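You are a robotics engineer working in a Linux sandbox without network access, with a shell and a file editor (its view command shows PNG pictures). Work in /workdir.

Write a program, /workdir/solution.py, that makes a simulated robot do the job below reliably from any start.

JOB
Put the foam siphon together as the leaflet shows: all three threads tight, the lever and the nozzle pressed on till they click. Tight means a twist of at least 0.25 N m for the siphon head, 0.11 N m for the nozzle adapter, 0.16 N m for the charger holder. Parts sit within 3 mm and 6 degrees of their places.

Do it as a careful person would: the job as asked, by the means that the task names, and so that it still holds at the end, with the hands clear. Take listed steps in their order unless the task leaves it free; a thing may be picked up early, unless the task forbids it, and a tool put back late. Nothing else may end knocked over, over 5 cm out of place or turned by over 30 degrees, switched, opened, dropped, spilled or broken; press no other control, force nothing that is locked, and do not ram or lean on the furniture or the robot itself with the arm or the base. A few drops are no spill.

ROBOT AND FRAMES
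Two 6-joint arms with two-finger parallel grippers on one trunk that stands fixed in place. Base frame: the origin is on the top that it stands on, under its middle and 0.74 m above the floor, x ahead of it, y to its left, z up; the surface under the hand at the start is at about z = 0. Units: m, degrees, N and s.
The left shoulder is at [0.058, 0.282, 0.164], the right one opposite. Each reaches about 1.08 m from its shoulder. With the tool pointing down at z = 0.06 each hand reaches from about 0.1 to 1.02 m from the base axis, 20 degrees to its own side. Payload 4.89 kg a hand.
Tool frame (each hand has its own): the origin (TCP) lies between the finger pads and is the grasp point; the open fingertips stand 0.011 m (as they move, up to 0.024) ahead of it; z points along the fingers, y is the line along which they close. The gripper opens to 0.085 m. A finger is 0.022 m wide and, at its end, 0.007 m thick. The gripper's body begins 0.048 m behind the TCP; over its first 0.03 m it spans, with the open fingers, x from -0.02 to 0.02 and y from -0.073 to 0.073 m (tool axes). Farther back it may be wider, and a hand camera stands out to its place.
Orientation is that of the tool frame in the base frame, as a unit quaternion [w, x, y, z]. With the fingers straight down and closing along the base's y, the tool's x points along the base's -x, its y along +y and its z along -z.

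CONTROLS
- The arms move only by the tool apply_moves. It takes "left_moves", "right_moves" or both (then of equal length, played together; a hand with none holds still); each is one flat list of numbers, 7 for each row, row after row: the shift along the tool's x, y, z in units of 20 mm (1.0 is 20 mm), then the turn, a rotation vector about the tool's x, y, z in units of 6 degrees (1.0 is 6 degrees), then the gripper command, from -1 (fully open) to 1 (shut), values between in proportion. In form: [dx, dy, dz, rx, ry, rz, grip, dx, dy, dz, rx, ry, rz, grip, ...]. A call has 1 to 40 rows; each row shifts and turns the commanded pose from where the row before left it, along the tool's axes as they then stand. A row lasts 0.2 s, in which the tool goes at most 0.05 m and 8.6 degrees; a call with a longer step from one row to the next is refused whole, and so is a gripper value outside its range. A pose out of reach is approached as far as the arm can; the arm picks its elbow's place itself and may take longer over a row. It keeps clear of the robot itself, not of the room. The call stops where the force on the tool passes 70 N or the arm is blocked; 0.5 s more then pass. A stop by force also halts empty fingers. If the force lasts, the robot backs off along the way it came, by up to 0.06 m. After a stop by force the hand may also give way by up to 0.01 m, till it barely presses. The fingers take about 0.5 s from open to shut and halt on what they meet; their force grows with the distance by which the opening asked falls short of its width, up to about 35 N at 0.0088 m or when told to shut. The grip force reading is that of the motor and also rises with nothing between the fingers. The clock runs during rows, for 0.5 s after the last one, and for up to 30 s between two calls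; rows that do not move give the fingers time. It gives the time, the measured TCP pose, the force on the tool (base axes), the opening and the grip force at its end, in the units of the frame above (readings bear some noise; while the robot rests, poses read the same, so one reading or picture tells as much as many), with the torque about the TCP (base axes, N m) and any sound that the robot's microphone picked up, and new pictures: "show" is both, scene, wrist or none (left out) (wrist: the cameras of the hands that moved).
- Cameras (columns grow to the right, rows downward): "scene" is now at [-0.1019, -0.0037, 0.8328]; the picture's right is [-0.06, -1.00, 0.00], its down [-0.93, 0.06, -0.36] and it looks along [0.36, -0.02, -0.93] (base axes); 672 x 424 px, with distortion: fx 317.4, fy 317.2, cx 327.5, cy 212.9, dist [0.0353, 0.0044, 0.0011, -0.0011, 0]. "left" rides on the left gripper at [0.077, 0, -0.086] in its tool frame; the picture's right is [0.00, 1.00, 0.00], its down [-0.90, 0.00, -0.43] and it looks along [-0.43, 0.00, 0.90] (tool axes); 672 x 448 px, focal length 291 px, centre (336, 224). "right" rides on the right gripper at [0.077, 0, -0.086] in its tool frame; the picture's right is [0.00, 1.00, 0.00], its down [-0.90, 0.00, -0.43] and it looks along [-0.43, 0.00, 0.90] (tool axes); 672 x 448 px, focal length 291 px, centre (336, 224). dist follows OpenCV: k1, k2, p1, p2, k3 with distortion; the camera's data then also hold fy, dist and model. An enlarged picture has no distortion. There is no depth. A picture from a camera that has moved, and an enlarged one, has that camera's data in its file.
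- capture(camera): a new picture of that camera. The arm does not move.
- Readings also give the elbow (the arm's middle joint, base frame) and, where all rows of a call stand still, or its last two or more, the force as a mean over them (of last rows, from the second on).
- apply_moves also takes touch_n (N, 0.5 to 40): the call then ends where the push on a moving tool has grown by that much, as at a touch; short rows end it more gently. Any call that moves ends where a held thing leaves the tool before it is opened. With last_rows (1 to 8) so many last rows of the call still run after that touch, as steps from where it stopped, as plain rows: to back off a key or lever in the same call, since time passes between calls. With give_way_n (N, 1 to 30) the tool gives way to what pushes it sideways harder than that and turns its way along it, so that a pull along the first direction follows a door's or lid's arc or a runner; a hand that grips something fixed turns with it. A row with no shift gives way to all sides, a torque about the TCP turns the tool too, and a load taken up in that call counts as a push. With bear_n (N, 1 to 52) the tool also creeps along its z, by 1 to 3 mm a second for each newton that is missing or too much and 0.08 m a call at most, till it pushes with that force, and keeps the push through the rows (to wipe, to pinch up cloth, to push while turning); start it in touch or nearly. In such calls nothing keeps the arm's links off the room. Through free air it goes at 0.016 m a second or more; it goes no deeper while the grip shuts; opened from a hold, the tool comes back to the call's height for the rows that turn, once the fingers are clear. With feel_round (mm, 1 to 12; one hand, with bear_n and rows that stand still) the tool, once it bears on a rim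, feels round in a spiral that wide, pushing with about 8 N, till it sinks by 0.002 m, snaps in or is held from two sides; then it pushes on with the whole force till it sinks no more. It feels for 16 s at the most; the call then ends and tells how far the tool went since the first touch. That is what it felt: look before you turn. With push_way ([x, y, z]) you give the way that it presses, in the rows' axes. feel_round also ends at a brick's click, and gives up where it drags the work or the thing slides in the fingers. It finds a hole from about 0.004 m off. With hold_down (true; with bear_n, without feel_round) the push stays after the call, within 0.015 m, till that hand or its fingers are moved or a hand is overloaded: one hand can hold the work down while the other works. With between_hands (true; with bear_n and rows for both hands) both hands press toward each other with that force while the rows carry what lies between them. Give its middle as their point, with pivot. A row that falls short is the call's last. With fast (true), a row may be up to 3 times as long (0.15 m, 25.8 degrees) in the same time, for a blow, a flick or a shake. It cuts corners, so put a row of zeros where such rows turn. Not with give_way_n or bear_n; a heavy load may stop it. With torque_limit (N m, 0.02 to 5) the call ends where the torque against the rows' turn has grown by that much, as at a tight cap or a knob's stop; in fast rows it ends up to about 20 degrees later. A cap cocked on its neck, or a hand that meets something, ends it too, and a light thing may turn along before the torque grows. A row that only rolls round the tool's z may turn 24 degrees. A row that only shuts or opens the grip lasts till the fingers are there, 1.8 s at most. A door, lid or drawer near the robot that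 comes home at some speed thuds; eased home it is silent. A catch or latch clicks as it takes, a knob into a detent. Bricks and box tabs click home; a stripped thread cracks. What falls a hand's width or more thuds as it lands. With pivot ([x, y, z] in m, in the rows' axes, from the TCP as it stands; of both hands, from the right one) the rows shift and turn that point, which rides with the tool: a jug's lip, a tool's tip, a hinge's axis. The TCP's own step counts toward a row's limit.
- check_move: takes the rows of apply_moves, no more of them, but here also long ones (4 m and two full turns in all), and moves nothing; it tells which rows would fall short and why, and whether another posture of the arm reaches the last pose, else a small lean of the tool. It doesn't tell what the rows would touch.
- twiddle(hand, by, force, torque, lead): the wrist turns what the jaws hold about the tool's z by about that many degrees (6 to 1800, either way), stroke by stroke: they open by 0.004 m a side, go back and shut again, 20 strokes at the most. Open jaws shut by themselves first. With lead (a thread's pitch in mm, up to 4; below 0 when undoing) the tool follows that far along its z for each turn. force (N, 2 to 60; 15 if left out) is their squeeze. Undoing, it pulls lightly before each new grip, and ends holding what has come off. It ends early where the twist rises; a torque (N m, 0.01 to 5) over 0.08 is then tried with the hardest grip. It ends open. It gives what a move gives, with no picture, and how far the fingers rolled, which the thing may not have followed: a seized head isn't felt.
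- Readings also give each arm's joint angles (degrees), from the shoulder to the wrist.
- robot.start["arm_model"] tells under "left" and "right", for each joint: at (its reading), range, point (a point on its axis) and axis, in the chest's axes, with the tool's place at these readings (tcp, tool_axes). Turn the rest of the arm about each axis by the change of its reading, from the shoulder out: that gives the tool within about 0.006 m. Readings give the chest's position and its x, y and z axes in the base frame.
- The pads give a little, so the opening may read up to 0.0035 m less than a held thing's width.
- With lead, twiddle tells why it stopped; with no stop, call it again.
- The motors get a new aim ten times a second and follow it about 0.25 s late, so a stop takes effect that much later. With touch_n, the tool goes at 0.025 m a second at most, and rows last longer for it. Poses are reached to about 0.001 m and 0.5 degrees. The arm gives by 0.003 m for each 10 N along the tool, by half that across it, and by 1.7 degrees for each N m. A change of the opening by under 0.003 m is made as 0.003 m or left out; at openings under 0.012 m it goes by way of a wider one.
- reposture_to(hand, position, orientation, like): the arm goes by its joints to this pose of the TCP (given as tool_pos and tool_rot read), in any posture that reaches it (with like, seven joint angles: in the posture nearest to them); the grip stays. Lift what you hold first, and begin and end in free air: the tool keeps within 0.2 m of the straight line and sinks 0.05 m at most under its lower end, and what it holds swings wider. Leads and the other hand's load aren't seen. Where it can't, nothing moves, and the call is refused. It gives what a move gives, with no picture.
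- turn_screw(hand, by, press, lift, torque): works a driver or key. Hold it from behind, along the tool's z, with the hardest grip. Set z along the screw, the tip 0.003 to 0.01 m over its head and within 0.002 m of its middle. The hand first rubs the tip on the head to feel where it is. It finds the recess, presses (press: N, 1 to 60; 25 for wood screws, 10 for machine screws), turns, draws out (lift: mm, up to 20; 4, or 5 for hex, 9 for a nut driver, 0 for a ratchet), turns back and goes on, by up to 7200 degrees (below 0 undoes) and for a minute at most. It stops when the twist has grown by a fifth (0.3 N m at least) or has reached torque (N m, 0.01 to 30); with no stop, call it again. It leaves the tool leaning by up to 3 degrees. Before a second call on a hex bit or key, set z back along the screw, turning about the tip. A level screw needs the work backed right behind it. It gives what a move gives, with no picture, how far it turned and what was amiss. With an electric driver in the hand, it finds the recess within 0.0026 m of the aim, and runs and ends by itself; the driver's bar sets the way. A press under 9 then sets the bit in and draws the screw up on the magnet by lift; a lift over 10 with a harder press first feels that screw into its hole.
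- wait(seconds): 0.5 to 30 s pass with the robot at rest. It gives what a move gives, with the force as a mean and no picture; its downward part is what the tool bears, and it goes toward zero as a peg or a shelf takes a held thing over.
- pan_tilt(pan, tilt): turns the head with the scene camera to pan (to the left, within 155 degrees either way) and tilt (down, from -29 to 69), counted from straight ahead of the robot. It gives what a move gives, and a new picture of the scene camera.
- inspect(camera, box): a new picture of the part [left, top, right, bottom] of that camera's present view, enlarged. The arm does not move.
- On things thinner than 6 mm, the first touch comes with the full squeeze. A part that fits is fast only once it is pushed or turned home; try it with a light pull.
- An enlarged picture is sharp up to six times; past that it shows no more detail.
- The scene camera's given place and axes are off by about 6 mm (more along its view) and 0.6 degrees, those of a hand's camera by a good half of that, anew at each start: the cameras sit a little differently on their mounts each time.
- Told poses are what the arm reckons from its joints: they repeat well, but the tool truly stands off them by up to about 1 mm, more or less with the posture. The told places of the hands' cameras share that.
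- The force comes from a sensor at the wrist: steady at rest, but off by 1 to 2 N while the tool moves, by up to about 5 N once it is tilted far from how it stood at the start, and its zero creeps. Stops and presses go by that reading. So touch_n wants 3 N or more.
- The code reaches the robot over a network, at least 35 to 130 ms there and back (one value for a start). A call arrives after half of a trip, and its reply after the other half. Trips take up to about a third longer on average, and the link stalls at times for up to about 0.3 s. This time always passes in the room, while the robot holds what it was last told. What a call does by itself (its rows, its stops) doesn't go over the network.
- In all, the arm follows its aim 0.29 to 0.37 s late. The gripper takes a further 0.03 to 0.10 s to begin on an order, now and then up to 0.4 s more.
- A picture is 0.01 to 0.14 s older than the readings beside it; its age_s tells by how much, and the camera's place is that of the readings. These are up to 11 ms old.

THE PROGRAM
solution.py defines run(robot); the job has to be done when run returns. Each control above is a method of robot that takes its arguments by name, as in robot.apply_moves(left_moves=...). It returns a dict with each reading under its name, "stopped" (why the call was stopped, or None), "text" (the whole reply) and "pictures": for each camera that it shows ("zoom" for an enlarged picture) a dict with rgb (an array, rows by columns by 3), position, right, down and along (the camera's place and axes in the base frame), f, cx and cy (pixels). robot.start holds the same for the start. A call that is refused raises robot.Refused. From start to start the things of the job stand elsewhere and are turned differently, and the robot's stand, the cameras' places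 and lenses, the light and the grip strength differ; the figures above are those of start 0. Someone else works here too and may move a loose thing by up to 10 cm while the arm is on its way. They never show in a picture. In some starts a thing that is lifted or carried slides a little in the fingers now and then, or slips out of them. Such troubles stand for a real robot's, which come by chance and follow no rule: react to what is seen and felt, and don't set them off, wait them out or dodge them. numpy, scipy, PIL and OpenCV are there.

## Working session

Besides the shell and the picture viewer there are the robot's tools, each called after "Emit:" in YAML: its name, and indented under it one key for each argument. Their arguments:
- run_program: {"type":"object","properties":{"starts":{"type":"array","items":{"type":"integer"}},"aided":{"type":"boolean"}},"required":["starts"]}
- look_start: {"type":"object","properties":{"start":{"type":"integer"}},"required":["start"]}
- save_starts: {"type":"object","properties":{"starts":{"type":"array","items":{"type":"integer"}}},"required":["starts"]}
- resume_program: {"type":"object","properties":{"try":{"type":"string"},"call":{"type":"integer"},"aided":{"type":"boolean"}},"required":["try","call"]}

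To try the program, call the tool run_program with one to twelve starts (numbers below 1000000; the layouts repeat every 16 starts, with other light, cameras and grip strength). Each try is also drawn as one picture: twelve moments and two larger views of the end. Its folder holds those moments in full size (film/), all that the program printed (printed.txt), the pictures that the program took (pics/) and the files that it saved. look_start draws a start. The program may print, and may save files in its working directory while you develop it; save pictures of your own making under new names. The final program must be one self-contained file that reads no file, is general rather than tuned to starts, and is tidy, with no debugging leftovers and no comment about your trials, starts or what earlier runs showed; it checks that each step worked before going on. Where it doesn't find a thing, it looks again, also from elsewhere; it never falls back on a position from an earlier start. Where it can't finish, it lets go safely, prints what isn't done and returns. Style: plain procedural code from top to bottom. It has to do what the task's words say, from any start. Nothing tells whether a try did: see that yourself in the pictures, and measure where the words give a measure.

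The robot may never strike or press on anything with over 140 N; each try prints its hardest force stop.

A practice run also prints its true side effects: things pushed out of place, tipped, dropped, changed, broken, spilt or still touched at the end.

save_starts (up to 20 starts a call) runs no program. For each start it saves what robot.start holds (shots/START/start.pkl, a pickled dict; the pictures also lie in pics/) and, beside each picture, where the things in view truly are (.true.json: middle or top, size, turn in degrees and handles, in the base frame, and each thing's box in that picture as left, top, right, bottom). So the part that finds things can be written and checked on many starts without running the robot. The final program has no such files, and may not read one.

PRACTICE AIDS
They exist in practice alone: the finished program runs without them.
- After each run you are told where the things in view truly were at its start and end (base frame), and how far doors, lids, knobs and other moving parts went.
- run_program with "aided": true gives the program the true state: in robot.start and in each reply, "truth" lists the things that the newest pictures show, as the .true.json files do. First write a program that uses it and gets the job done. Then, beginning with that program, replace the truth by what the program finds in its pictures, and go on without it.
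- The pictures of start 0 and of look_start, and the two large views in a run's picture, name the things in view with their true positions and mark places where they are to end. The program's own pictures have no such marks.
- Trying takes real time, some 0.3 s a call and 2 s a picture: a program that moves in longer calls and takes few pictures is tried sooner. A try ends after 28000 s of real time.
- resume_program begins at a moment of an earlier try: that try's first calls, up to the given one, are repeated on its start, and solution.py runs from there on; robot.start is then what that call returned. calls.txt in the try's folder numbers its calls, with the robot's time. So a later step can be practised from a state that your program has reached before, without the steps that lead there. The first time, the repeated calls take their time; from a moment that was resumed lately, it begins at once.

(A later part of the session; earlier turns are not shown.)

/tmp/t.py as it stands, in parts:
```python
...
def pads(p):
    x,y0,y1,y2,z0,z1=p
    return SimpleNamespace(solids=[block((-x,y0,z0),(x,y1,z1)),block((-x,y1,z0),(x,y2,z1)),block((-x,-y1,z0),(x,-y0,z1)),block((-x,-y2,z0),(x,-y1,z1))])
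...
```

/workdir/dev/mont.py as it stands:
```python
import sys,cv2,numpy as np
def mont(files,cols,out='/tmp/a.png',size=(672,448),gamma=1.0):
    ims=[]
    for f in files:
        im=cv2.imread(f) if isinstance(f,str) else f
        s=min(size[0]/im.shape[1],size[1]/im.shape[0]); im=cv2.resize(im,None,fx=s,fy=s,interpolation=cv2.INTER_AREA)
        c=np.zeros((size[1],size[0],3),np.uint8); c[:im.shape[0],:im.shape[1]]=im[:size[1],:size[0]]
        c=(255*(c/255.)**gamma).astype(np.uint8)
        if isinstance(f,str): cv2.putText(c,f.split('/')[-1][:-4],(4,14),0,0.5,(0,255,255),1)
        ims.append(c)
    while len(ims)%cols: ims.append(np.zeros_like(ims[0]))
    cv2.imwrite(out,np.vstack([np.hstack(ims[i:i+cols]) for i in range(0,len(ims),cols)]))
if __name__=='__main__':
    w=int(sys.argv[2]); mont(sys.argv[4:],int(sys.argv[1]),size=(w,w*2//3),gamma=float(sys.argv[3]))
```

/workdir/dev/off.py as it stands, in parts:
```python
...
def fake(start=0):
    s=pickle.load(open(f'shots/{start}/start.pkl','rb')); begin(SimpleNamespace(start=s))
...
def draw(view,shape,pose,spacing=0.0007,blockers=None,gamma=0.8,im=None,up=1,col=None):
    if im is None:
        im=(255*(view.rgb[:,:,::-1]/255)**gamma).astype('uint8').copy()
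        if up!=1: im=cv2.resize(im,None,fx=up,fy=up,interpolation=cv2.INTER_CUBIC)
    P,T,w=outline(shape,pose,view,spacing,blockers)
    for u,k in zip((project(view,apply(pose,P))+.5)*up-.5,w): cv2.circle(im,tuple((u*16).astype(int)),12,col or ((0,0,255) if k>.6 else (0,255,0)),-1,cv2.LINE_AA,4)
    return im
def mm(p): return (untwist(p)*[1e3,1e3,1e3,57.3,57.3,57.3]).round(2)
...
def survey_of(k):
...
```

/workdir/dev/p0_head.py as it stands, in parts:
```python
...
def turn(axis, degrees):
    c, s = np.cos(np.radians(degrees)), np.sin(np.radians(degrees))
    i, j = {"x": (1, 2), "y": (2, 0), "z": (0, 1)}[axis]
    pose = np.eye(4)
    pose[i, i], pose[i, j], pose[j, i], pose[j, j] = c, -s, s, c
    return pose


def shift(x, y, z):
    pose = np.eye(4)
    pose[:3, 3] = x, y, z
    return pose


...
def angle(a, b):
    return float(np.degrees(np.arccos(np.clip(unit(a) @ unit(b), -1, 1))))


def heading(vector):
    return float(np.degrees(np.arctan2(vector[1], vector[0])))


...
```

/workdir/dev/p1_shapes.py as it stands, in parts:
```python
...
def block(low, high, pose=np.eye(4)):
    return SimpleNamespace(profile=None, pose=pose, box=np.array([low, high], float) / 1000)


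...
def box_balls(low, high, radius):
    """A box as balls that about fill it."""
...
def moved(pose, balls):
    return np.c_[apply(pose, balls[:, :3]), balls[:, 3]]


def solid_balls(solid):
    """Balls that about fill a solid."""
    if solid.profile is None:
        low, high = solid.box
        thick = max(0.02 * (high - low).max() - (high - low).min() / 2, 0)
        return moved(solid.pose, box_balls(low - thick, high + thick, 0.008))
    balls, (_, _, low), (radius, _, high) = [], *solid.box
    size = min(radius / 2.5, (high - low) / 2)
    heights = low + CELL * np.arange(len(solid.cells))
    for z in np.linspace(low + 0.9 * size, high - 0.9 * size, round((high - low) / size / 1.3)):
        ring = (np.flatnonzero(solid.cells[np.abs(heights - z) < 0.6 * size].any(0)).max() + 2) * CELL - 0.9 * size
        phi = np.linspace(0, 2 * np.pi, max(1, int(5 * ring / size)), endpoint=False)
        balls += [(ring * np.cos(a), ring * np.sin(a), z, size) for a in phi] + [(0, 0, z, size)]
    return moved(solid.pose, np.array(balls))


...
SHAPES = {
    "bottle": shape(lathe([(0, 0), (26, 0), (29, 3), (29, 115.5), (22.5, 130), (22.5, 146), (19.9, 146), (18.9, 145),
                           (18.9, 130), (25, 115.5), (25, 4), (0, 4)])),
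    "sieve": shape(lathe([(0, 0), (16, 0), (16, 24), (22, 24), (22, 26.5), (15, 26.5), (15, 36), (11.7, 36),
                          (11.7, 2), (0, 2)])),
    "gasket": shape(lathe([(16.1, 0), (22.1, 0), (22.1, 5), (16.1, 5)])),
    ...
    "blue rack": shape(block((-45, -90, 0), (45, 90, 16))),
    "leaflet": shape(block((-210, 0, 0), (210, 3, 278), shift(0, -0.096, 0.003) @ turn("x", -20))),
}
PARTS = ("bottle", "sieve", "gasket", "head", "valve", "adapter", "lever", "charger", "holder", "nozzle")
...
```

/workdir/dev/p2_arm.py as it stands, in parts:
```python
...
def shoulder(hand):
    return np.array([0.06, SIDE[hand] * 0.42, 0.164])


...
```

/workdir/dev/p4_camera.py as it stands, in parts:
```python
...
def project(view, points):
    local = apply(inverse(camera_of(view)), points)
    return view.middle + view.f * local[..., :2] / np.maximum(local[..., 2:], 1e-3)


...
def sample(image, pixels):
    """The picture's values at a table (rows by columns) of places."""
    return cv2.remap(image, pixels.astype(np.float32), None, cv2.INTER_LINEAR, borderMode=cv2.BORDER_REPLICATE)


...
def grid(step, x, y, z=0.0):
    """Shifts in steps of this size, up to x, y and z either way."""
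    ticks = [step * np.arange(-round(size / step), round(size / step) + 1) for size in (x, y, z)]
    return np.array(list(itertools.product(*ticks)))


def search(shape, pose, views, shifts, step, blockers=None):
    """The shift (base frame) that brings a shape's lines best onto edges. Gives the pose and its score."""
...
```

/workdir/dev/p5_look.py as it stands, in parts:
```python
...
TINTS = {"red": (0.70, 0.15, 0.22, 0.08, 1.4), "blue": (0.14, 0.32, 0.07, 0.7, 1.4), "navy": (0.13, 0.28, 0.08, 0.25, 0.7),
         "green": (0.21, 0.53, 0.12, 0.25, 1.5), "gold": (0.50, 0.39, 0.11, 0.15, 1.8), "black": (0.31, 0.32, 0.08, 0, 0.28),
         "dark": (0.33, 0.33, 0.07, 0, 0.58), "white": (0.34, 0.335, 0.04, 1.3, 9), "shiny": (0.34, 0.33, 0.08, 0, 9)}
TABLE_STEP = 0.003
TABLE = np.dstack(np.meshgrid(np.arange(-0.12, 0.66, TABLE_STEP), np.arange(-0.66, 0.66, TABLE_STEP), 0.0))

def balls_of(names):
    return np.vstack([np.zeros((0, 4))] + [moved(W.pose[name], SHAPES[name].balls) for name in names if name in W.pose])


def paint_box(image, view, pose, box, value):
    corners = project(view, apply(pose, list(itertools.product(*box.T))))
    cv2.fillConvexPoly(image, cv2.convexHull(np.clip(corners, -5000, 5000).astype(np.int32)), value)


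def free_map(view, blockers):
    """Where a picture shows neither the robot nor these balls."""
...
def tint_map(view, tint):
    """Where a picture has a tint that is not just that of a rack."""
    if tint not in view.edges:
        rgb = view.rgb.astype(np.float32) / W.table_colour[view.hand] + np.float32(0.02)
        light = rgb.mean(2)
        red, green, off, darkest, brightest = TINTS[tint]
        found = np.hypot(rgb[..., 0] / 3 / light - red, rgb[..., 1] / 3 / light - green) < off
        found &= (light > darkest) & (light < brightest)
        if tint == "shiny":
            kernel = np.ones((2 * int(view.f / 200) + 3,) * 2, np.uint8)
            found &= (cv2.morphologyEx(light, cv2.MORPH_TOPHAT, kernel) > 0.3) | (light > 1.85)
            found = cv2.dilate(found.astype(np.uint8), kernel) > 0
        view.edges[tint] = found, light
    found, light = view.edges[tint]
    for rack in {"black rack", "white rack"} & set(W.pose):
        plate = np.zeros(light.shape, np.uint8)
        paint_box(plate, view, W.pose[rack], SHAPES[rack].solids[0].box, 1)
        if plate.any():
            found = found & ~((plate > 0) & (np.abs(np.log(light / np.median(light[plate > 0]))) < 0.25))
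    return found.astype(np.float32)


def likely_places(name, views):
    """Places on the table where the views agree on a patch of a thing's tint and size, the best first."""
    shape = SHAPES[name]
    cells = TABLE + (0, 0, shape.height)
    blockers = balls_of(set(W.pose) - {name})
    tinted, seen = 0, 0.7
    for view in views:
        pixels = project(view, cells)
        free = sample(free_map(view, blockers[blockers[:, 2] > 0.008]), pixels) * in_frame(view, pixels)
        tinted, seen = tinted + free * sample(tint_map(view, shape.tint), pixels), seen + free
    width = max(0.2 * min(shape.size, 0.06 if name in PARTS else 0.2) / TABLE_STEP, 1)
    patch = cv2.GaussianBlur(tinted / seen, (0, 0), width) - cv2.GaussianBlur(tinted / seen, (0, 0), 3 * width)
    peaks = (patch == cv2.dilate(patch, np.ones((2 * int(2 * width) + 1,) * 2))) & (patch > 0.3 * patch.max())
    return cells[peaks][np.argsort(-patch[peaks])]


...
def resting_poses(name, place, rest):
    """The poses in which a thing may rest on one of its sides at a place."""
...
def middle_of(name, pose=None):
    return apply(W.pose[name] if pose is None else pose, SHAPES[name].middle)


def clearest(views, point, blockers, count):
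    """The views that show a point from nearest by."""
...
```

View /tmp/a.png

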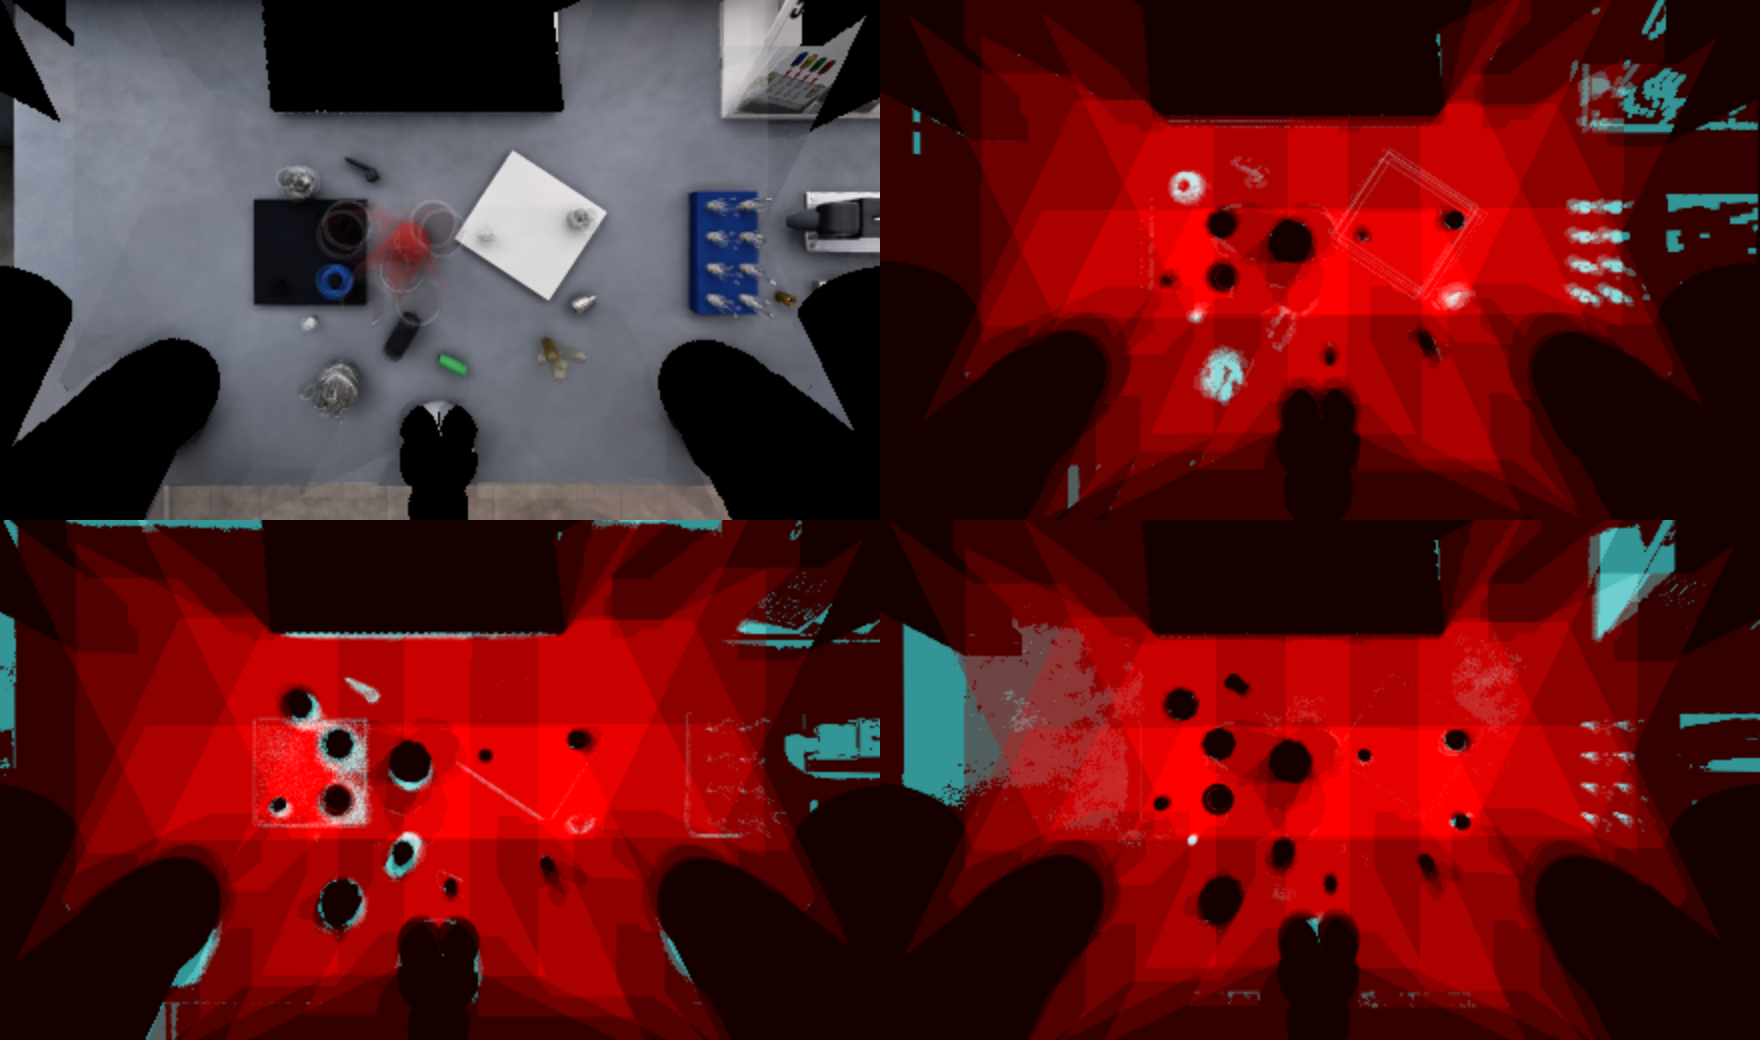

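```bash
cd /workdir; python3 - <<'E'
t=open('/workdir/dev/p5_look.py').read()
t=t.replace("np.arange(-0.12, 0.66, TABLE_STEP), np.arange(-0.66, 0.66, TABLE_STEP)","np.arange(-0.06, 0.6, TABLE_STEP), np.arange(-0.62, 0.6, TABLE_STEP)")
t=t.replace('''    return cells[peaks][np.argsort(-patch[peaks])]
''','''    places = cells[peaks][np.argsort(-patch[peaks])]
    taken = np.vstack([blockers, MAST] + [(*shoulder(hand)[:2], 0.02, 0.09) for hand in HANDS])
    taken = taken[(taken[:, 2] > 0.008) & ((taken[:, 2] < 0.05) | (taken[:, 0] > 0.4))]
    return places[(cdist(places[:, :2], taken[:, :2]) - taken[:, 3]).min(1) > (name != "gasket") * 0.11 - 0.1]
''')
t+='''

def tint_share(name, pose, views):
    """How much of a thing at this pose would have its tint."""
    points = moved(pose, SHAPES[name].balls)[None, :, :3]
    return np.mean([sample(tint_map(view, SHAPES[name].tint), project(view, points)).mean() for view in views])


def pose_at(name, place, views, rests, reach):
    """The pose near a place in which a thing matches the views best, and how well it does."""
    shape, blockers = SHAPES[name], balls_of(set(PARTS) - {name})
    views = clearest(views, place, blockers, 5 if name in PARTS else 8)
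    if len(views) < 2:
        return None, 0.0
    step = reach / 8
    found = [search(shape, pose, views, grid(step, reach, reach), step, blockers)
             for rest in rests for pose in resting_poses(name, place, rest)]
    fits = []
    for pose, _ in sorted(found, key=lambda guess: -guess[1])[:4]:
        pose, _ = search(shape, pose, views, grid(0.002, 0.004, 0.004, 0.008 if name in PARTS else 0), 0.002, blockers)
        spread = (0.004, 0.004, 0.004, 8, 8, 8) if name in PARTS else (0.01, 0.01, 0.0002, 0.1, 0.1, 5)
        fits.append(fit(shape, pose, views, spread, (0.004, 0.003, 0.002, 0.0015), blockers, shape.size / 25))
    pose, agreement = max(fits, key=lambda result: result[1])
    return pose, agreement, tint_share(name, pose, views), max(g[1] for g in found)
'''
open('/workdir/dev/p5_look.py','w').write(t)
t=open('/workdir/dev/p1_shapes.py').read()
t=t.replace('''    "leaflet": shape(''','''    "soda gun": shape(block((-35, -80, 16), (35, 80, 55)), block((55, -120, 0), (300, 120, 110)),
                      block((0, 150, 0), (400, 170, 270))),
    "leaflet": shape(''')
t=t.replace("box_balls(low - thick, high + thick, 0.008)","box_balls(low - thick, high + thick, max(0.008, 0.07 * (high - low).max()))")
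open('/workdir/dev/p1_shapes.py','w').write(t)
E
cat > /tmp/v.py <<'E'
exec(open('dev/off.py').read())
order=['blue rack','black rack','white rack','bottle','gasket','nozzle','charger','head','sieve','holder','lever','adapter','valve']
for k in map(int,sys.argv[1:]):
    V,t=survey_of(k); t0=time.time(); out=[]
    W.table_colour={h:np.median([np.median(v.rgb[:270].reshape(-1,3),0) for v in V if v.hand==h],0).astype(np.float32) for h in HANDS}
    e=t['leaflet']; W.pose['leaflet']=shift(*e['centre'][:2],0)@turn('z',e['yaw'])
    for n in order:
        P=likely_places(n,V); e=t.get(n,dict(centre=[.28,-.425,0])); t1=time.time()
        R=[pose_at(n,p,V,SHAPES[n].rests[:3 if n=='lever' else 1],.024 if n in('gasket','bottle') else .016 if n in PARTS else .04) for p in P[:4]]
        R=[(i,)+r for i,r in enumerate(R) if r[0] is not None]; R.sort(key=lambda r:-r[2])
        W.pose[n]=R[0][1]
        if n=='blue rack': W.pose['soda gun']=shift(*R[0][1][:3,3])@turn('z',-90)
        err=np.linalg.norm(middle_of(n)-e['centre'])*1000
        out.append(f"{n[:7]:7s} n{len(P)} err {err:.0f} tilt {angle(W.pose[n][:3,2],UP):.0f}/{e.get('tilt')} yaw {heading(W.pose[n][:3,0]):.0f}/{e.get('yaw')} "+' '.join(f"#{r[0]}({r[2]:.2f} t{r[3]:.2f} s{r[4]:.2f})" for r in R)+f" {time.time()-t1:.1f}s")
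    print(k,round(time.time()-t0,1)); print('\n'.join(out))
E
export OMP_NUM_THREADS=1 OPENBLAS_NUM_THREADS=1; time python3 /tmp/v.py 0 5 7
```

```text
0 17.5
blue ra n1 err 1 tilt 0/0 yaw -90/-90.0 #0(0.76 t0.75 s0.47) 0.7s
black r n1 err 1 tilt 0/0 yaw -90/-90.0 #0(0.55 t0.84 s0.41) 2.6s
white r n3 err 2 tilt 0/0 yaw -123/-123.0 #0(0.68 t0.94 s0.48) #1(0.48 t0.48 s0.20) 1.9s
bottle  n1 err 0 tilt 0/0 yaw -7/-170.0 #0(0.76 t0.66 s0.46) 0.1s
gasket  n1 err 0 tilt 2/0 yaw -1/90.0 #0(0.84 t0.97 s0.49) 0.1s
nozzle  n1 err 1 tilt 91/90 yaw 153/63.0 #0(0.71 t0.99 s0.49) 0.4s
charger n2 err 2 tilt 0/0 yaw 14/38.0 #0(0.80 t0.94 s0.52) 0.1s
head    n9 err 1 tilt 1/0 yaw 39/38.0 #0(0.59 t0.95 s0.26) #1(0.22 t0.45 s0.12) #3(0.17 t0.33 s0.11) 3.5s
sieve   n9 err 1 tilt 1/0 yaw -0/-84.0 #1(0.65 t0.75 s0.42) #0(0.25 t0.70 s0.18) #2(0.20 t0.16 s0.09) 0.3s
holder  n6 err 1 tilt 88/90 yaw 59/-117.0 #0(0.80 t0.94 s0.53) #3(0.54 t0.41 s0.27) #2(0.39 t0.24 s0.22) #1(0.26 t0.43 s0.15) 1.5s
lever   n4 err 1 tilt 91/90 yaw -34/-36.0 #3(0.73 t0.79 s0.40) #1(0.56 t0.82 s0.27) #0(0.42 t0.67 s0.26) #2(0.34 t0.65 s0.20) 2.6s
adapter n7 err 1 tilt 88/90 yaw 27/28.0 #0(0.51 t0.96 s0.19) #2(0.42 t0.47 s0.15) #1(0.34 t0.33 s0.13) #3(0.26 t0.39 s0.12) 1.8s
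valve   n7 err 1 tilt 4/0 yaw -0/179.0 #0(0.77 t0.86 s0.41) #1(0.51 t0.00 s0.11) #2(0.30 t0.71 s0.04) 0.1s
5 16.3
blue ra n1 err 8 tilt 0/None yaw -90/None #0(0.67 t0.78 s0.52) 0.6s
black r n1 err 1 tilt 0/0 yaw -106/-106.0 #0(0.58 t0.93 s0.47) 2.4s
white r n2 err 2 tilt 0/0 yaw -60/-60.0 #0(0.61 t0.81 s0.49) 1.3s
bottle  n1 err 1 tilt 0/0 yaw -6/-28.0 #0(0.72 t0.72 s0.51) 0.1s
gasket  n1 err 1 tilt 4/0 yaw -0/74.0 #0(0.83 t0.97 s0.51) 0.1s
nozzle  n1 err 1 tilt 74/71 yaw -164/-27.0 #0(0.70 t0.99 s0.34) 0.4s
charger n1 err 2 tilt 1/0 yaw 9/47.0 #0(0.72 t0.88 s0.46) 0.1s
head    n7 err 1 tilt 0/0 yaw 178/179.0 #0(0.60 t0.92 s0.19) #2(0.29 t0.48 s0.17) #1(0.19 t0.29 s0.12) 3.5s
sieve   n7 err 1 tilt 1/0 yaw 0/176.0 #1(0.65 t0.72 s0.40) #3(0.35 t0.53 s0.13) #0(0.29 t0.66 s0.23) 0.3s
holder  n7 err 1 tilt 91/90 yaw 99/99.0 #0(0.76 t1.00 s0.48) #3(0.35 t0.29 s0.21) #1(0.32 t0.79 s0.22) #2(0.32 t0.62 s0.21) 1.9s
lever   n6 err 2 tilt 92/90 yaw -50/-10.0 #0(0.74 t0.98 s0.34) #2(0.56 t0.82 s0.25) #1(0.50 t0.71 s0.23) #3(0.36 t0.19 s0.19) 2.7s
adapter n5 err 303 tilt 90/90 yaw -179/-161.0 #1(0.47 t0.40 s0.21) #3(0.43 t0.44 s0.12) #0(0.41 t0.66 s0.18) 1.1s
valve   n11 err 1 tilt 4/0 yaw -2/33.0 #0(0.70 t0.95 s0.48) #1(0.50 t0.00 s0.10) #3(0.39 t0.08 s0.10) #2(0.24 t0.15 s0.09) 0.2s
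7 16.7
blue ra n1 err 8 tilt 0/None yaw -90/None #0(0.69 t0.74 s0.50) 0.6s
black r n1 err 1 tilt 0/0 yaw -90/-90.0 #0(0.59 t0.84 s0.41) 2.4s
white r n2 err 1 tilt 0/0 yaw -96/-96.0 #0(0.64 t0.85 s0.54) #1(0.46 t0.51 s0.19) 1.5s
bottle  n1 err 1 tilt 0/0 yaw 4/126.0 #0(0.72 t0.71 s0.49) 0.1s
gasket  n1 err 1 tilt 3/0 yaw 5/90.0 #0(0.80 t0.91 s0.51) 0.1s
nozzle  n1 err 2 tilt 88/90 yaw 97/7.0 #0(0.70 t1.00 s0.40) 0.4s
charger n2 err 3 tilt 1/0 yaw -1/-166.0 #0(0.62 t0.91 s0.40) 0.1s
head    n6 err 2 tilt 9/10 yaw -44/-44.0 #1(0.57 t0.84 s0.30) #0(0.28 t0.49 s0.13) #3(0.18 t0.39 s0.09) 3.7s
sieve   n6 err 2 tilt 1/0 yaw -0/53.0 #0(0.63 t0.80 s0.42) #1(0.27 t0.71 s0.17) #3(0.13 t0.08 s0.06) 0.3s
holder  n6 err 1 tilt 89/90 yaw -173/99.0 #0(0.73 t0.85 s0.48) #3(0.52 t0.41 s0.22) #2(0.35 t0.24 s0.23) #1(0.22 t0.64 s0.18) 1.6s
lever   n8 err 696 tilt 102/90 yaw 162/-85.0 #1(0.54 t0.17 s0.22) #0(0.45 t0.75 s0.26) #3(0.34 t0.84 s0.22) #2(0.33 t0.75 s0.23) 2.7s
adapter n5 err 2 tilt 89/90 yaw 132/-135.0 #0(0.48 t0.95 s0.18) #3(0.41 t0.13 s0.12) #1(0.26 t0.29 s0.14) 1.4s
valve   n5 err 1 tilt 5/0 yaw -0/-22.0 #0(0.78 t0.90 s0.37) #2(0.33 t0.56 s0.06) #1(0.25 t0.86 s0.10) 0.1s
real	0m50.959s
user	0m50.717s
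sys	0m0.256s
```

```bash
cd /workdir; cat > /tmp/v2.py <<'E'
exec(open('dev/off.py').read())
ims=[]
for k,n in ((5,'adapter'),(7,'lever'),(0,'adapter')):
    V,t=survey_of(k); p=np.array(t[n]['centre'])
    W.table_colour={h:np.median([np.median(v.rgb[:270].reshape(-1,3),0) for v in V if v.hand==h],0).astype(np.float32) for h in HANDS}
    vs=clearest(V,p,np.zeros((0,4)),6)
    for f in (lambda v:v.rgb[:,:,::-1].copy(),lambda v:np.dstack([tint_map(v,SHAPES[n].tint)*255]*3).astype('uint8')):
        for v in (vs*2)[:6]: ims.append(cv2.resize(cv2.getRectSubPix(f(v),(70,70),tuple(project(v,p))),None,fx=4,fy=4,interpolation=cv2.INTER_CUBIC))
mont(ims,6,size=(220,220))
E
python3 /tmp/v2.py
```

```text
(no output)
```

View /tmp/a.png

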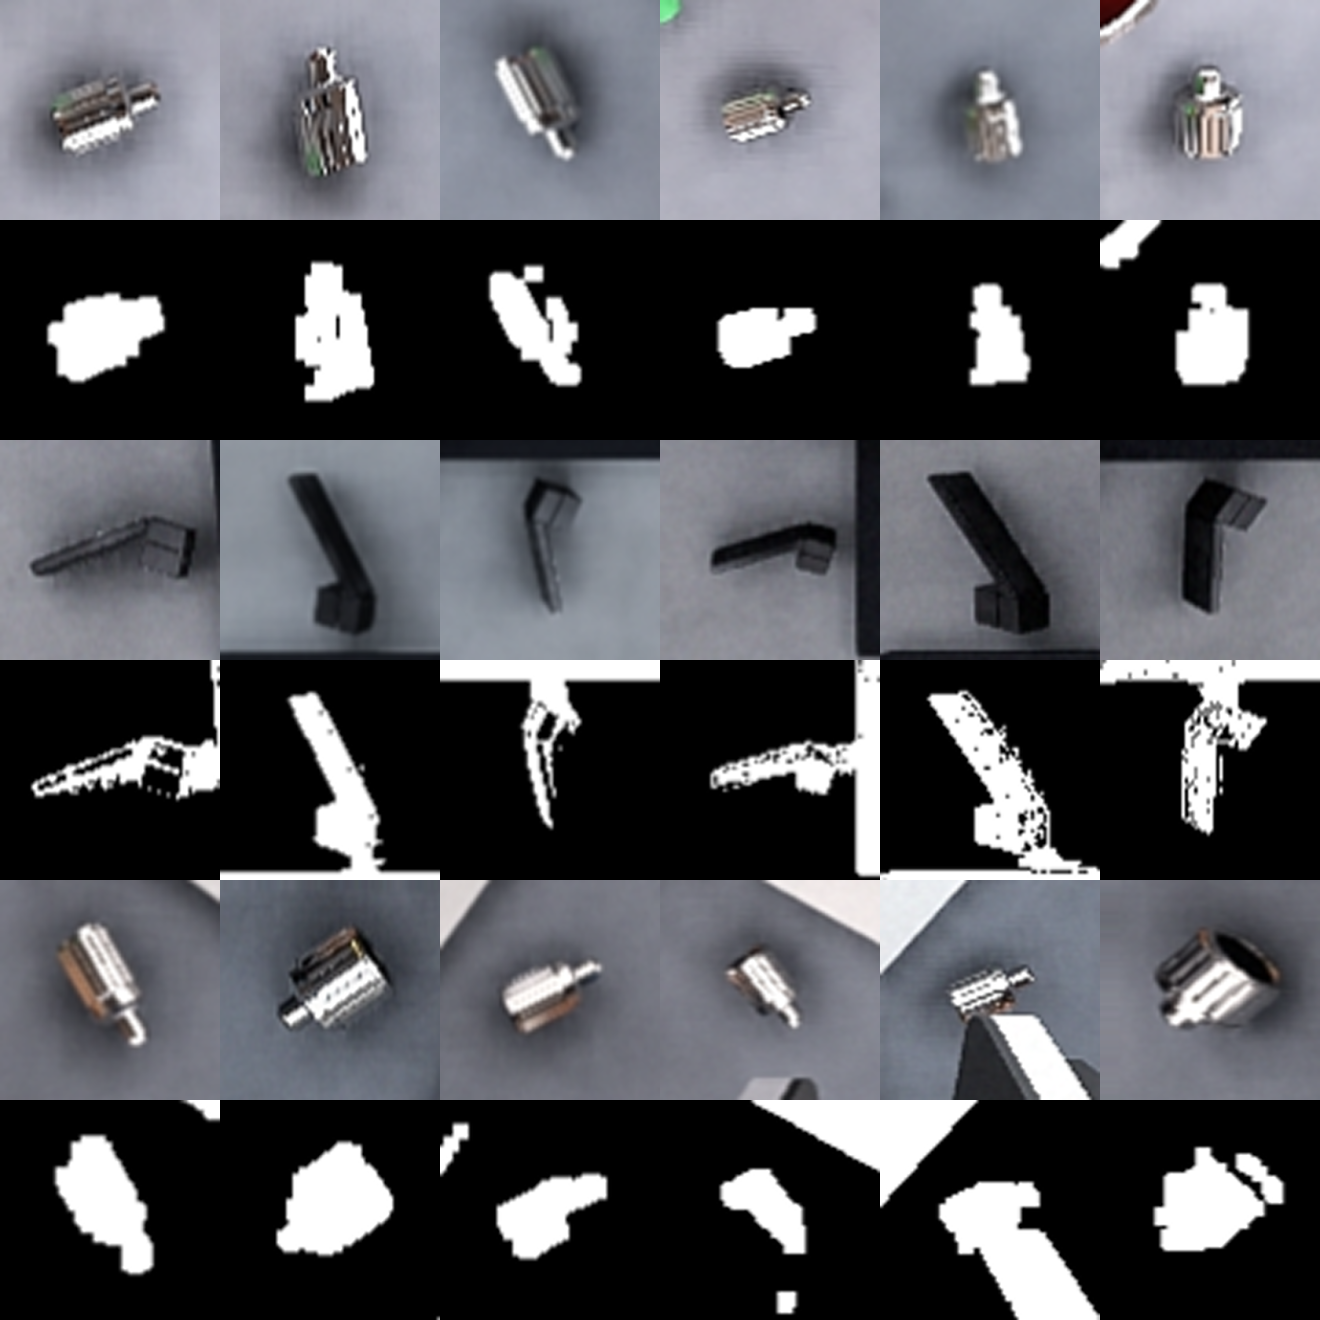

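```bash
cd /workdir; python3 - <<'E'
t=open('/workdir/dev/p5_look.py').read()
t=t.replace("rgb = view.rgb.astype(np.float32) / W.table_colour[view.hand] + np.float32(0.02)","rgb = cv2.GaussianBlur(view.rgb.astype(np.float32), (0, 0), 0.6) / W.table_colour[view.hand] + np.float32(0.03)")
t=t.replace('"dark": (0.33, 0.33, 0.07, 0, 0.58)','"dark": (0.33, 0.33, 0.09, 0, 0.62)').replace('"black": (0.31, 0.32, 0.08, 0, 0.28)','"black": (0.31, 0.32, 0.09, 0, 0.3)')
t=t.replace("MORPH_TOPHAT, kernel) > 0.3)","MORPH_TOPHAT, kernel) > 0.22)")
t=t.replace('''        paint_box(plate, view, W.pose[rack], SHAPES[rack].solids[0].box, 1)
        if plate.any():
            found = found & ~((plate > 0) & (np.abs(np.log(light / np.median(light[plate > 0]))) < 0.25))
''','''        paint_box(plate, view, W.pose[rack], SHAPES[rack].solids[0].box * 1.02, 1)
        if plate.any():
            odd = (light / np.median(light[plate > 0])) ** (1 if rack == "black rack" else -1) > 1.3
            found = found & (odd | (plate == 0))
''')
t=t.replace("free_map(view, blockers[blockers[:, 2] > 0.008])","free_map(view, blockers[blockers[:, 2] > 0.008] + (0, 0, 0, 0.003))")
a=t.index("    fits = []\n")
t=t[:a]+'''    fits = []
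    for pose, _ in sorted(found, key=lambda guess: -guess[1])[:5]:
        pose, _ = search(shape, pose, views, grid(0.002, 0.004, 0.004, 0.008 if name in PARTS else 0), 0.002, blockers)
        spread = (0.004, 0.004, 0.004, 8, 8, 8) if name in PARTS else (0.01, 0.01, 0.0002, 0.1, 0.1, 5)
        pose, agreement = fit(shape, pose, views, spread, (0.004, 0.003, 0.002, 0.0015), blockers, shape.size / 25)
        fits.append((pose, agreement * min(1, 1.25 * tint_share(name, pose, views))))
    return max(fits, key=lambda result: result[1])
'''
open('/workdir/dev/p5_look.py','w').write(t)
E
cat > /tmp/v.py <<'E'
exec(open('dev/off.py').read())
order=['blue rack','black rack','white rack','bottle','gasket','nozzle','charger','head','sieve','holder','lever','adapter','valve']
for k in map(int,sys.argv[1:]):
    V,t=survey_of(k); t0=time.time(); out=[]
    W.table_colour={h:np.median([np.median(v.rgb[:270].reshape(-1,3),0) for v in V if v.hand==h],0).astype(np.float32) for h in HANDS}
    e=t['leaflet']; W.pose['leaflet']=shift(*e['centre'][:2],0)@turn('z',e['yaw'])
    for n in order:
        P=likely_places(n,V); e=t.get(n); t1=time.time()
        R=[pose_at(n,p,V,SHAPES[n].rests[:3 if n=='lever' else 1],.024 if n in('gasket','bottle') else .016 if n in PARTS else .04) for p in P[:4]]
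        R=[(i,)+r for i,r in enumerate(R) if r[0] is not None]; R.sort(key=lambda r:-r[2])
        W.pose[n]=R[0][1]
        if n=='blue rack': W.pose['soda gun']=shift(*R[0][1][:3,3])@turn('z',-90)
        err=np.linalg.norm(middle_of(n)-e['centre'])*1000 if e else 0
        yaw=(heading(W.pose[n][:3,0])-e['yaw']+180)%360-180 if e and n in('head','black rack','white rack') else 0
        out.append(f"{n[:5]}#{R[0][0]} {R[0][2]*100:.0f}/{R[1][2]*100 if len(R)>1 else 0:.0f}"+(f" ERR{err:.0f}" if err>3.5 else '')+(f" YAW{yaw:.0f}" if abs(yaw)>3 else ''))
    print(k,round(time.time()-t0),' '.join(out),flush=True)
E
export OMP_NUM_THREADS=1 OPENBLAS_NUM_THREADS=1; (python3 /tmp/v.py 0 1 2 3 4 5 6 7 > /tmp/o1 2>&1 &  python3 /tmp/v.py 8 9 10 11 12 13 14 15 > /tmp/o2 2>&1; wait); cat /tmp/o1 /tmp/o2
```

```text
0 19 blue #0 74/0 black#0 55/0 white#0 68/31 bottl#0 64/0 gaske#0 84/0 nozzl#0 71/0 charg#0 80/0 head#0 48/11 YAW-96 sieve#1 56/21 holde#0 80/23 lever#1 73/49 adapt#0 51/20 valve#0 77/27
1 21 blue #0 62/0 black#0 54/0 white#0 68/21 bottl#0 62/0 gaske#0 77/0 nozzl#0 69/0 charg#0 75/2 head#1 53/48 sieve#1 46/26 holde#0 73/25 lever#0 71/43 adapt#0 35/30 ERR7 valve#0 73/0
2 18 blue #0 46/0 black#0 54/0 white#0 53/18 bottl#0 62/0 gaske#0 75/0 nozzl#0 64/0 charg#0 72/0 head#0 55/19 ERR4 sieve#0 63/21 ERR4 holde#0 70/14 lever#0 63/39 adapt#0 50/19 valve#0 77/0
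3 18 blue #0 67/0 black#0 54/0 white#0 73/0 bottl#0 74/7 gaske#0 79/0 nozzl#0 77/0 charg#0 70/3 head#3 52/48 sieve#0 55/14 holde#0 66/25 lever#0 69/37 adapt#1 27/25 ERR422 valve#0 70/7
4 19 blue #0 59/0 black#0 44/0 white#0 54/29 bottl#0 65/0 gaske#0 67/0 nozzl#0 65/0 charg#0 73/0 ERR4 head#3 50/35 ERR4 sieve#0 53/40 holde#0 66/28 ERR5 lever#2 67/23 adapt#0 52/50 valve#0 60/30
5 17 blue #0 66/0 black#0 58/0 white#0 61/0 bottl#0 66/0 gaske#0 83/0 nozzl#0 70/0 charg#0 73/0 head#0 60/17 sieve#1 54/20 holde#0 76/37 lever#0 74/56 adapt#0 32/18 ERR5 valve#0 70/6
6 17 blue #0 46/0 black#0 45/0 white#0 52/0 bottl#0 60/0 gaske#0 67/0 nozzl#0 59/0 charg#0 64/0 ERR4 head#0 49/8 sieve#1 34/20 holde#0 74/21 ERR4 lever#0 69/23 adapt#0 21/18 ERR375 valve#0 57/28
7 17 blue #0 66/0 black#0 59/0 white#0 64/30 bottl#0 65/0 gaske#0 80/0 nozzl#0 70/0 charg#0 62/0 head#1 56/17 sieve#0 62/24 holde#0 73/33 lever#0 70/48 adapt#0 49/16 valve#0 78/25
8 19 blue #0 61/0 black#0 64/0 white#0 60/11 bottl#0 67/0 gaske#0 85/0 nozzl#0 63/0 charg#0 72/0 head#0 59/59 sieve#1 45/18 holde#0 74/47 lever#0 66/33 adapt#0 47/7 valve#0 70/12
Traceback (most recent call last):
  File "/tmp/v.py", line 11, in <module>
    W.pose[n]=R[0][1]
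              ~^^^
IndexError: list index out of range
```

```bash
cd /workdir; cat > /tmp/v3.py <<'E'
exec(open('dev/off.py').read())
for k in range(16):
    V,t=survey_of(k); s=''
    for h in HANDS:
        vs=[v for v in V if v.hand==h]; E=[]
        for n in ('bottle','gasket','charger','valve','sieve'):
            p0=shift(*t[n]['centre'])@shift(*-SHAPES[n].middle)
            if t[n]['tilt']>2: continue
            v2=clearest(vs,np.array(t[n]['centre']),np.zeros((0,4)),6)
            if len(v2)<3: continue
            p,a=fit(SHAPES[n],p0,v2,(.004,)*3+(.1,)*3,(.004,.003,.002,.0015),np.zeros((0,4))); E.append(np.r_[(p[:3,3]-p0[:3,3])*1000,a])
        s+=f" {h} {np.median(E,0).round(1)} sd {np.std(E,0)[:3].round(1)}"
    print(k,s,[round(float(json.load(open(f))['age_s']),2) for f in sorted(glob.glob(f'runs/00[89]_start{k}/pics/*left.json'))[:3]] if 0 else '')
E
export OMP_NUM_THREADS=1; python3 /tmp/v3.py | sed 's/  */ /g'
```

```text
0 left [ 0.1 -0.1 -0.6 0.8] sd [0. 0. 0.5] right [ 0.1 -0.5 0. 0.8] sd [0.2 0.2 0.3] 
numpy/_core/fromnumeric.py:3860: RuntimeWarning: Mean of empty slice.
  return _methods._mean(a, axis=axis, dtype=dtype,
numpy/_core/_methods.py:144: RuntimeWarning: invalid value encountered in scalar divide
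  ret = ret.dtype.type(ret / rcount)
numpy/_core/_methods.py:222: RuntimeWarning: Degrees of freedom <= 0 for slice
  ret = _var(a, axis=axis, dtype=dtype, out=out, ddof=ddof,
numpy/_core/_methods.py:180: RuntimeWarning: invalid value encountered in divide
  arrmean = um.true_divide(arrmean, div, out=arrmean,
numpy/_core/_methods.py:214: RuntimeWarning: invalid value encountered in scalar divide
  ret = ret.dtype.type(ret / rcount)
Traceback (most recent call last):
  File "/tmp/v3.py", line 12, in <module>
    s+=f" {h} {np.median(E,0).round(1)} sd {np.std(E,0)[:3].round(1)}"
                                            ~~~~~~~~~~~^^^^
IndexError: invalid index to scalar variable.
```

```bash
cd /workdir; sed -i 's/if len(v2)<3: continue/if len(v2)<2: continue/; s/        s+=f" {h}/        if E: s+=f" {h}/' /tmp/v3.py; export OMP_NUM_THREADS=1; python3 /tmp/v3.py 2>&1| sed 's/  */ /g'; cat runs/008_start4/pics/$(ls runs/008_start4/pics | grep json | grep -v true | sed -n 8p)
```

```text
0 left [ 0.1 -0.2 -1. 0.8] sd [0.9 0.5 2. ] right [-0.1 -0.5 -0.1 0.8] sd [0.2 0.2 0.7] 
1 left [0.3 0.6 0.1 0.7] sd [0.3 0.3 0.3] right [ 0.5 0.3 -0. 0.6] sd [0.8 0.5 0.5] 
2 left [-1.2 0.3 -3.6 0.7] sd [1. 0.5 1.3] right [-0.3 0.4 -0.3 0.8] sd [0.4 0.2 0.4] 
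3 left [-0.3 0.4 -0.9 0.7] sd [0.4 0.5 0.7] right [0.6 0.4 0.2 0.7] sd [0.7 0.4 0.5] 
4 left [0. 0.4 1.8 0.7] sd [0.4 0.7 1.2] right [ 0.7 1.1 -1. 0.7] sd [0.5 0.6 1.3] 
5 left [0.2 0.5 0.4 0.7] sd [0.3 0.5 0.6] right [-0.4 0.2 -1.1 0.7] sd [0.5 0.5 0.9] 
6 left [0.9 1.1 1.3 0.6] sd [0.4 0.5 0.9] right [ 0.2 2.1 -1.8 0.6] sd [0.9 0.6 1.1] 
7 left [-0.7 -0. 0.1 0.7] sd [0.5 0.3 1.5] right [-0.2 0.8 -0.5 0.8] sd [0.4 0.2 0.9] 
8 left [-0.4 1.3 0.1 0.7] sd [0. 0.6 1. ] right [ 0.4 1. -0.3 0.8] sd [0.5 0.3 0.5] 
9 left [-0.4 0.6 0.3 0.7] sd [0.9 0.5 0.9] right [ 0.4 1. -0.8 0.7] sd [0.3 0.7 0.5] 
10 left [ 0.6 0. -0.6 0.7] sd [0.1 0.1 1.1] right [-0.3 0.3 -1.4 0.7] sd [1.3 0.6 1.4] 
11 left [-0.9 -0.5 0.5 0.7] sd [0.2 0.3 0.9] right [-0.9 -0.9 -0.6 0.7] sd [0.3 0.4 0.9] 
12 left [-0.3 0.5 0.2 0.8] sd [0.6 0.6 0.8] right [-0.6 -0.4 -1.2 0.8] sd [0.5 0.6 0.8] 
13 left [-0.4 -0.2 0.8 0.8] sd [0.6 0.6 1.1] right [0.4 0.5 0.1 0.8] sd [0.3 0.2 1.1] 
14 left [-0.4 0.6 -0.2 0.8] sd [0.2 0.3 0.7] right [ 1. 0.6 -0.6 0.7] sd [0.5 0.5 0.7] 
15 left [ 0.1 -0.8 -0.4 0.7] sd [0.2 0.3 0.9] right [ 0.1 -0.3 -0.1 0.8] sd [0.2 0.3 0.5] 
{"position": [0.3004, -0.2235, 0.3562], "right": [1.0, 0.0036, -0.0058], "down": [0.0057, -0.9021, 0.4314], "along": [-0.0037, -0.4314, -0.9021], "f": 290.7, "cx": 336.0, "cy": 224.0, "age_s": 0.104}
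```

```bash
cd /workdir; cat > /tmp/v3.py <<'E'
exec(open('dev/off.py').read())
ims=[]
for k,h in ((2,'left'),(6,'right'),(4,'left'),(0,'left')):
    d=glob.glob(f'runs/00[89]_start{k}')[0]; V,pads,t=pickle.load(open(d+'/out.pkl','rb')); fake(k); vs=pads[h]
    for v in vs: v.tool=np.eye(4)
    R=[]
    for z in (-.01,-.005,0,.005,.01):
        p,s=search(PADS,shift(0,0,z),vs,grid(.001,.01,.01,.002),.001)
        p,a=fit(PADS,p,vs,(.005,)*3+(1,)*3,(.001,.0005,.00025,.00015),None,.0005); R.append((a,p)); print(k,h,z,round(s,2),round(a,2),mm(p))
    if k==2:
        p=max(R,key=lambda r:r[0])[1]
        ims+=[draw(v,PADS,p,.001) for v in vs]
mont(ims,4,size=(500,448))
E
python3 /tmp/v3.py
```

```text
2 left -0.01 0.27 0.33 [-5.62  0.42 -9.14  0.23  0.14  0.03]
2 left -0.005 0.31 0.38 [-5.6   0.36 -2.47  0.27  0.11 -0.06]
2 left 0 0.37 0.43 [-5.6   0.34  2.69  0.28  0.09 -0.05]
2 left 0.005 0.47 0.48 [-5.6   0.31  4.89  0.28  0.09 -0.1 ]
2 left 0.01 0.48 0.66 [-5.6   0.31  9.07  0.27  0.08 -0.05]
6 right -0.01 0.39 0.42 [-0.57 -0.47 -7.15 -0.16 -0.55  0.17]
6 right -0.005 0.44 0.45 [-0.58 -0.48 -5.58 -0.18 -0.54  0.11]
6 right 0 0.46 0.61 [-0.66 -0.4  -0.57 -0.17 -0.63  0.32]
6 right 0.005 0.38 0.48 [-0.71 -0.29  1.75 -0.17 -0.72  0.62]
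6 right 0.01 0.28 0.38 [-0.77 -0.42  7.37 -0.14 -0.73  0.24]
4 left -0.01 0.48 0.51 [ 0.73 -1.83 -7.05  0.43 -0.14 -0.4 ]
4 left -0.005 0.53 0.63 [ 0.77 -1.53 -6.    0.17  0.08  0.23]
4 left 0 0.4 0.42 [ 0.77 -1.66 -2.4   0.23  0.02 -0.05]
4 left 0.005 0.29 0.36 [ 0.78 -1.64  2.98  0.21  0.03  0.04]
4 left 0.01 0.23 0.31 [ 0.78 -1.64  7.79  0.23  0.02  0.08]
0 left -0.01 0.34 0.4 [-1.64  1.49 -7.68 -0.16 -0.41  0.26]
0 left -0.005 0.43 0.47 [-1.69  1.48 -2.59 -0.19 -0.42  0.21]
0 left 0 0.5 0.66 [-1.74  1.51  2.58 -0.21 -0.47  0.22]
0 left 0.005 0.51 0.66 [-1.74  1.51  2.58 -0.21 -0.47  0.22]
0 left 0.01 0.37 0.43 [-1.78  1.49  7.25 -0.18 -0.51  0.12]
```

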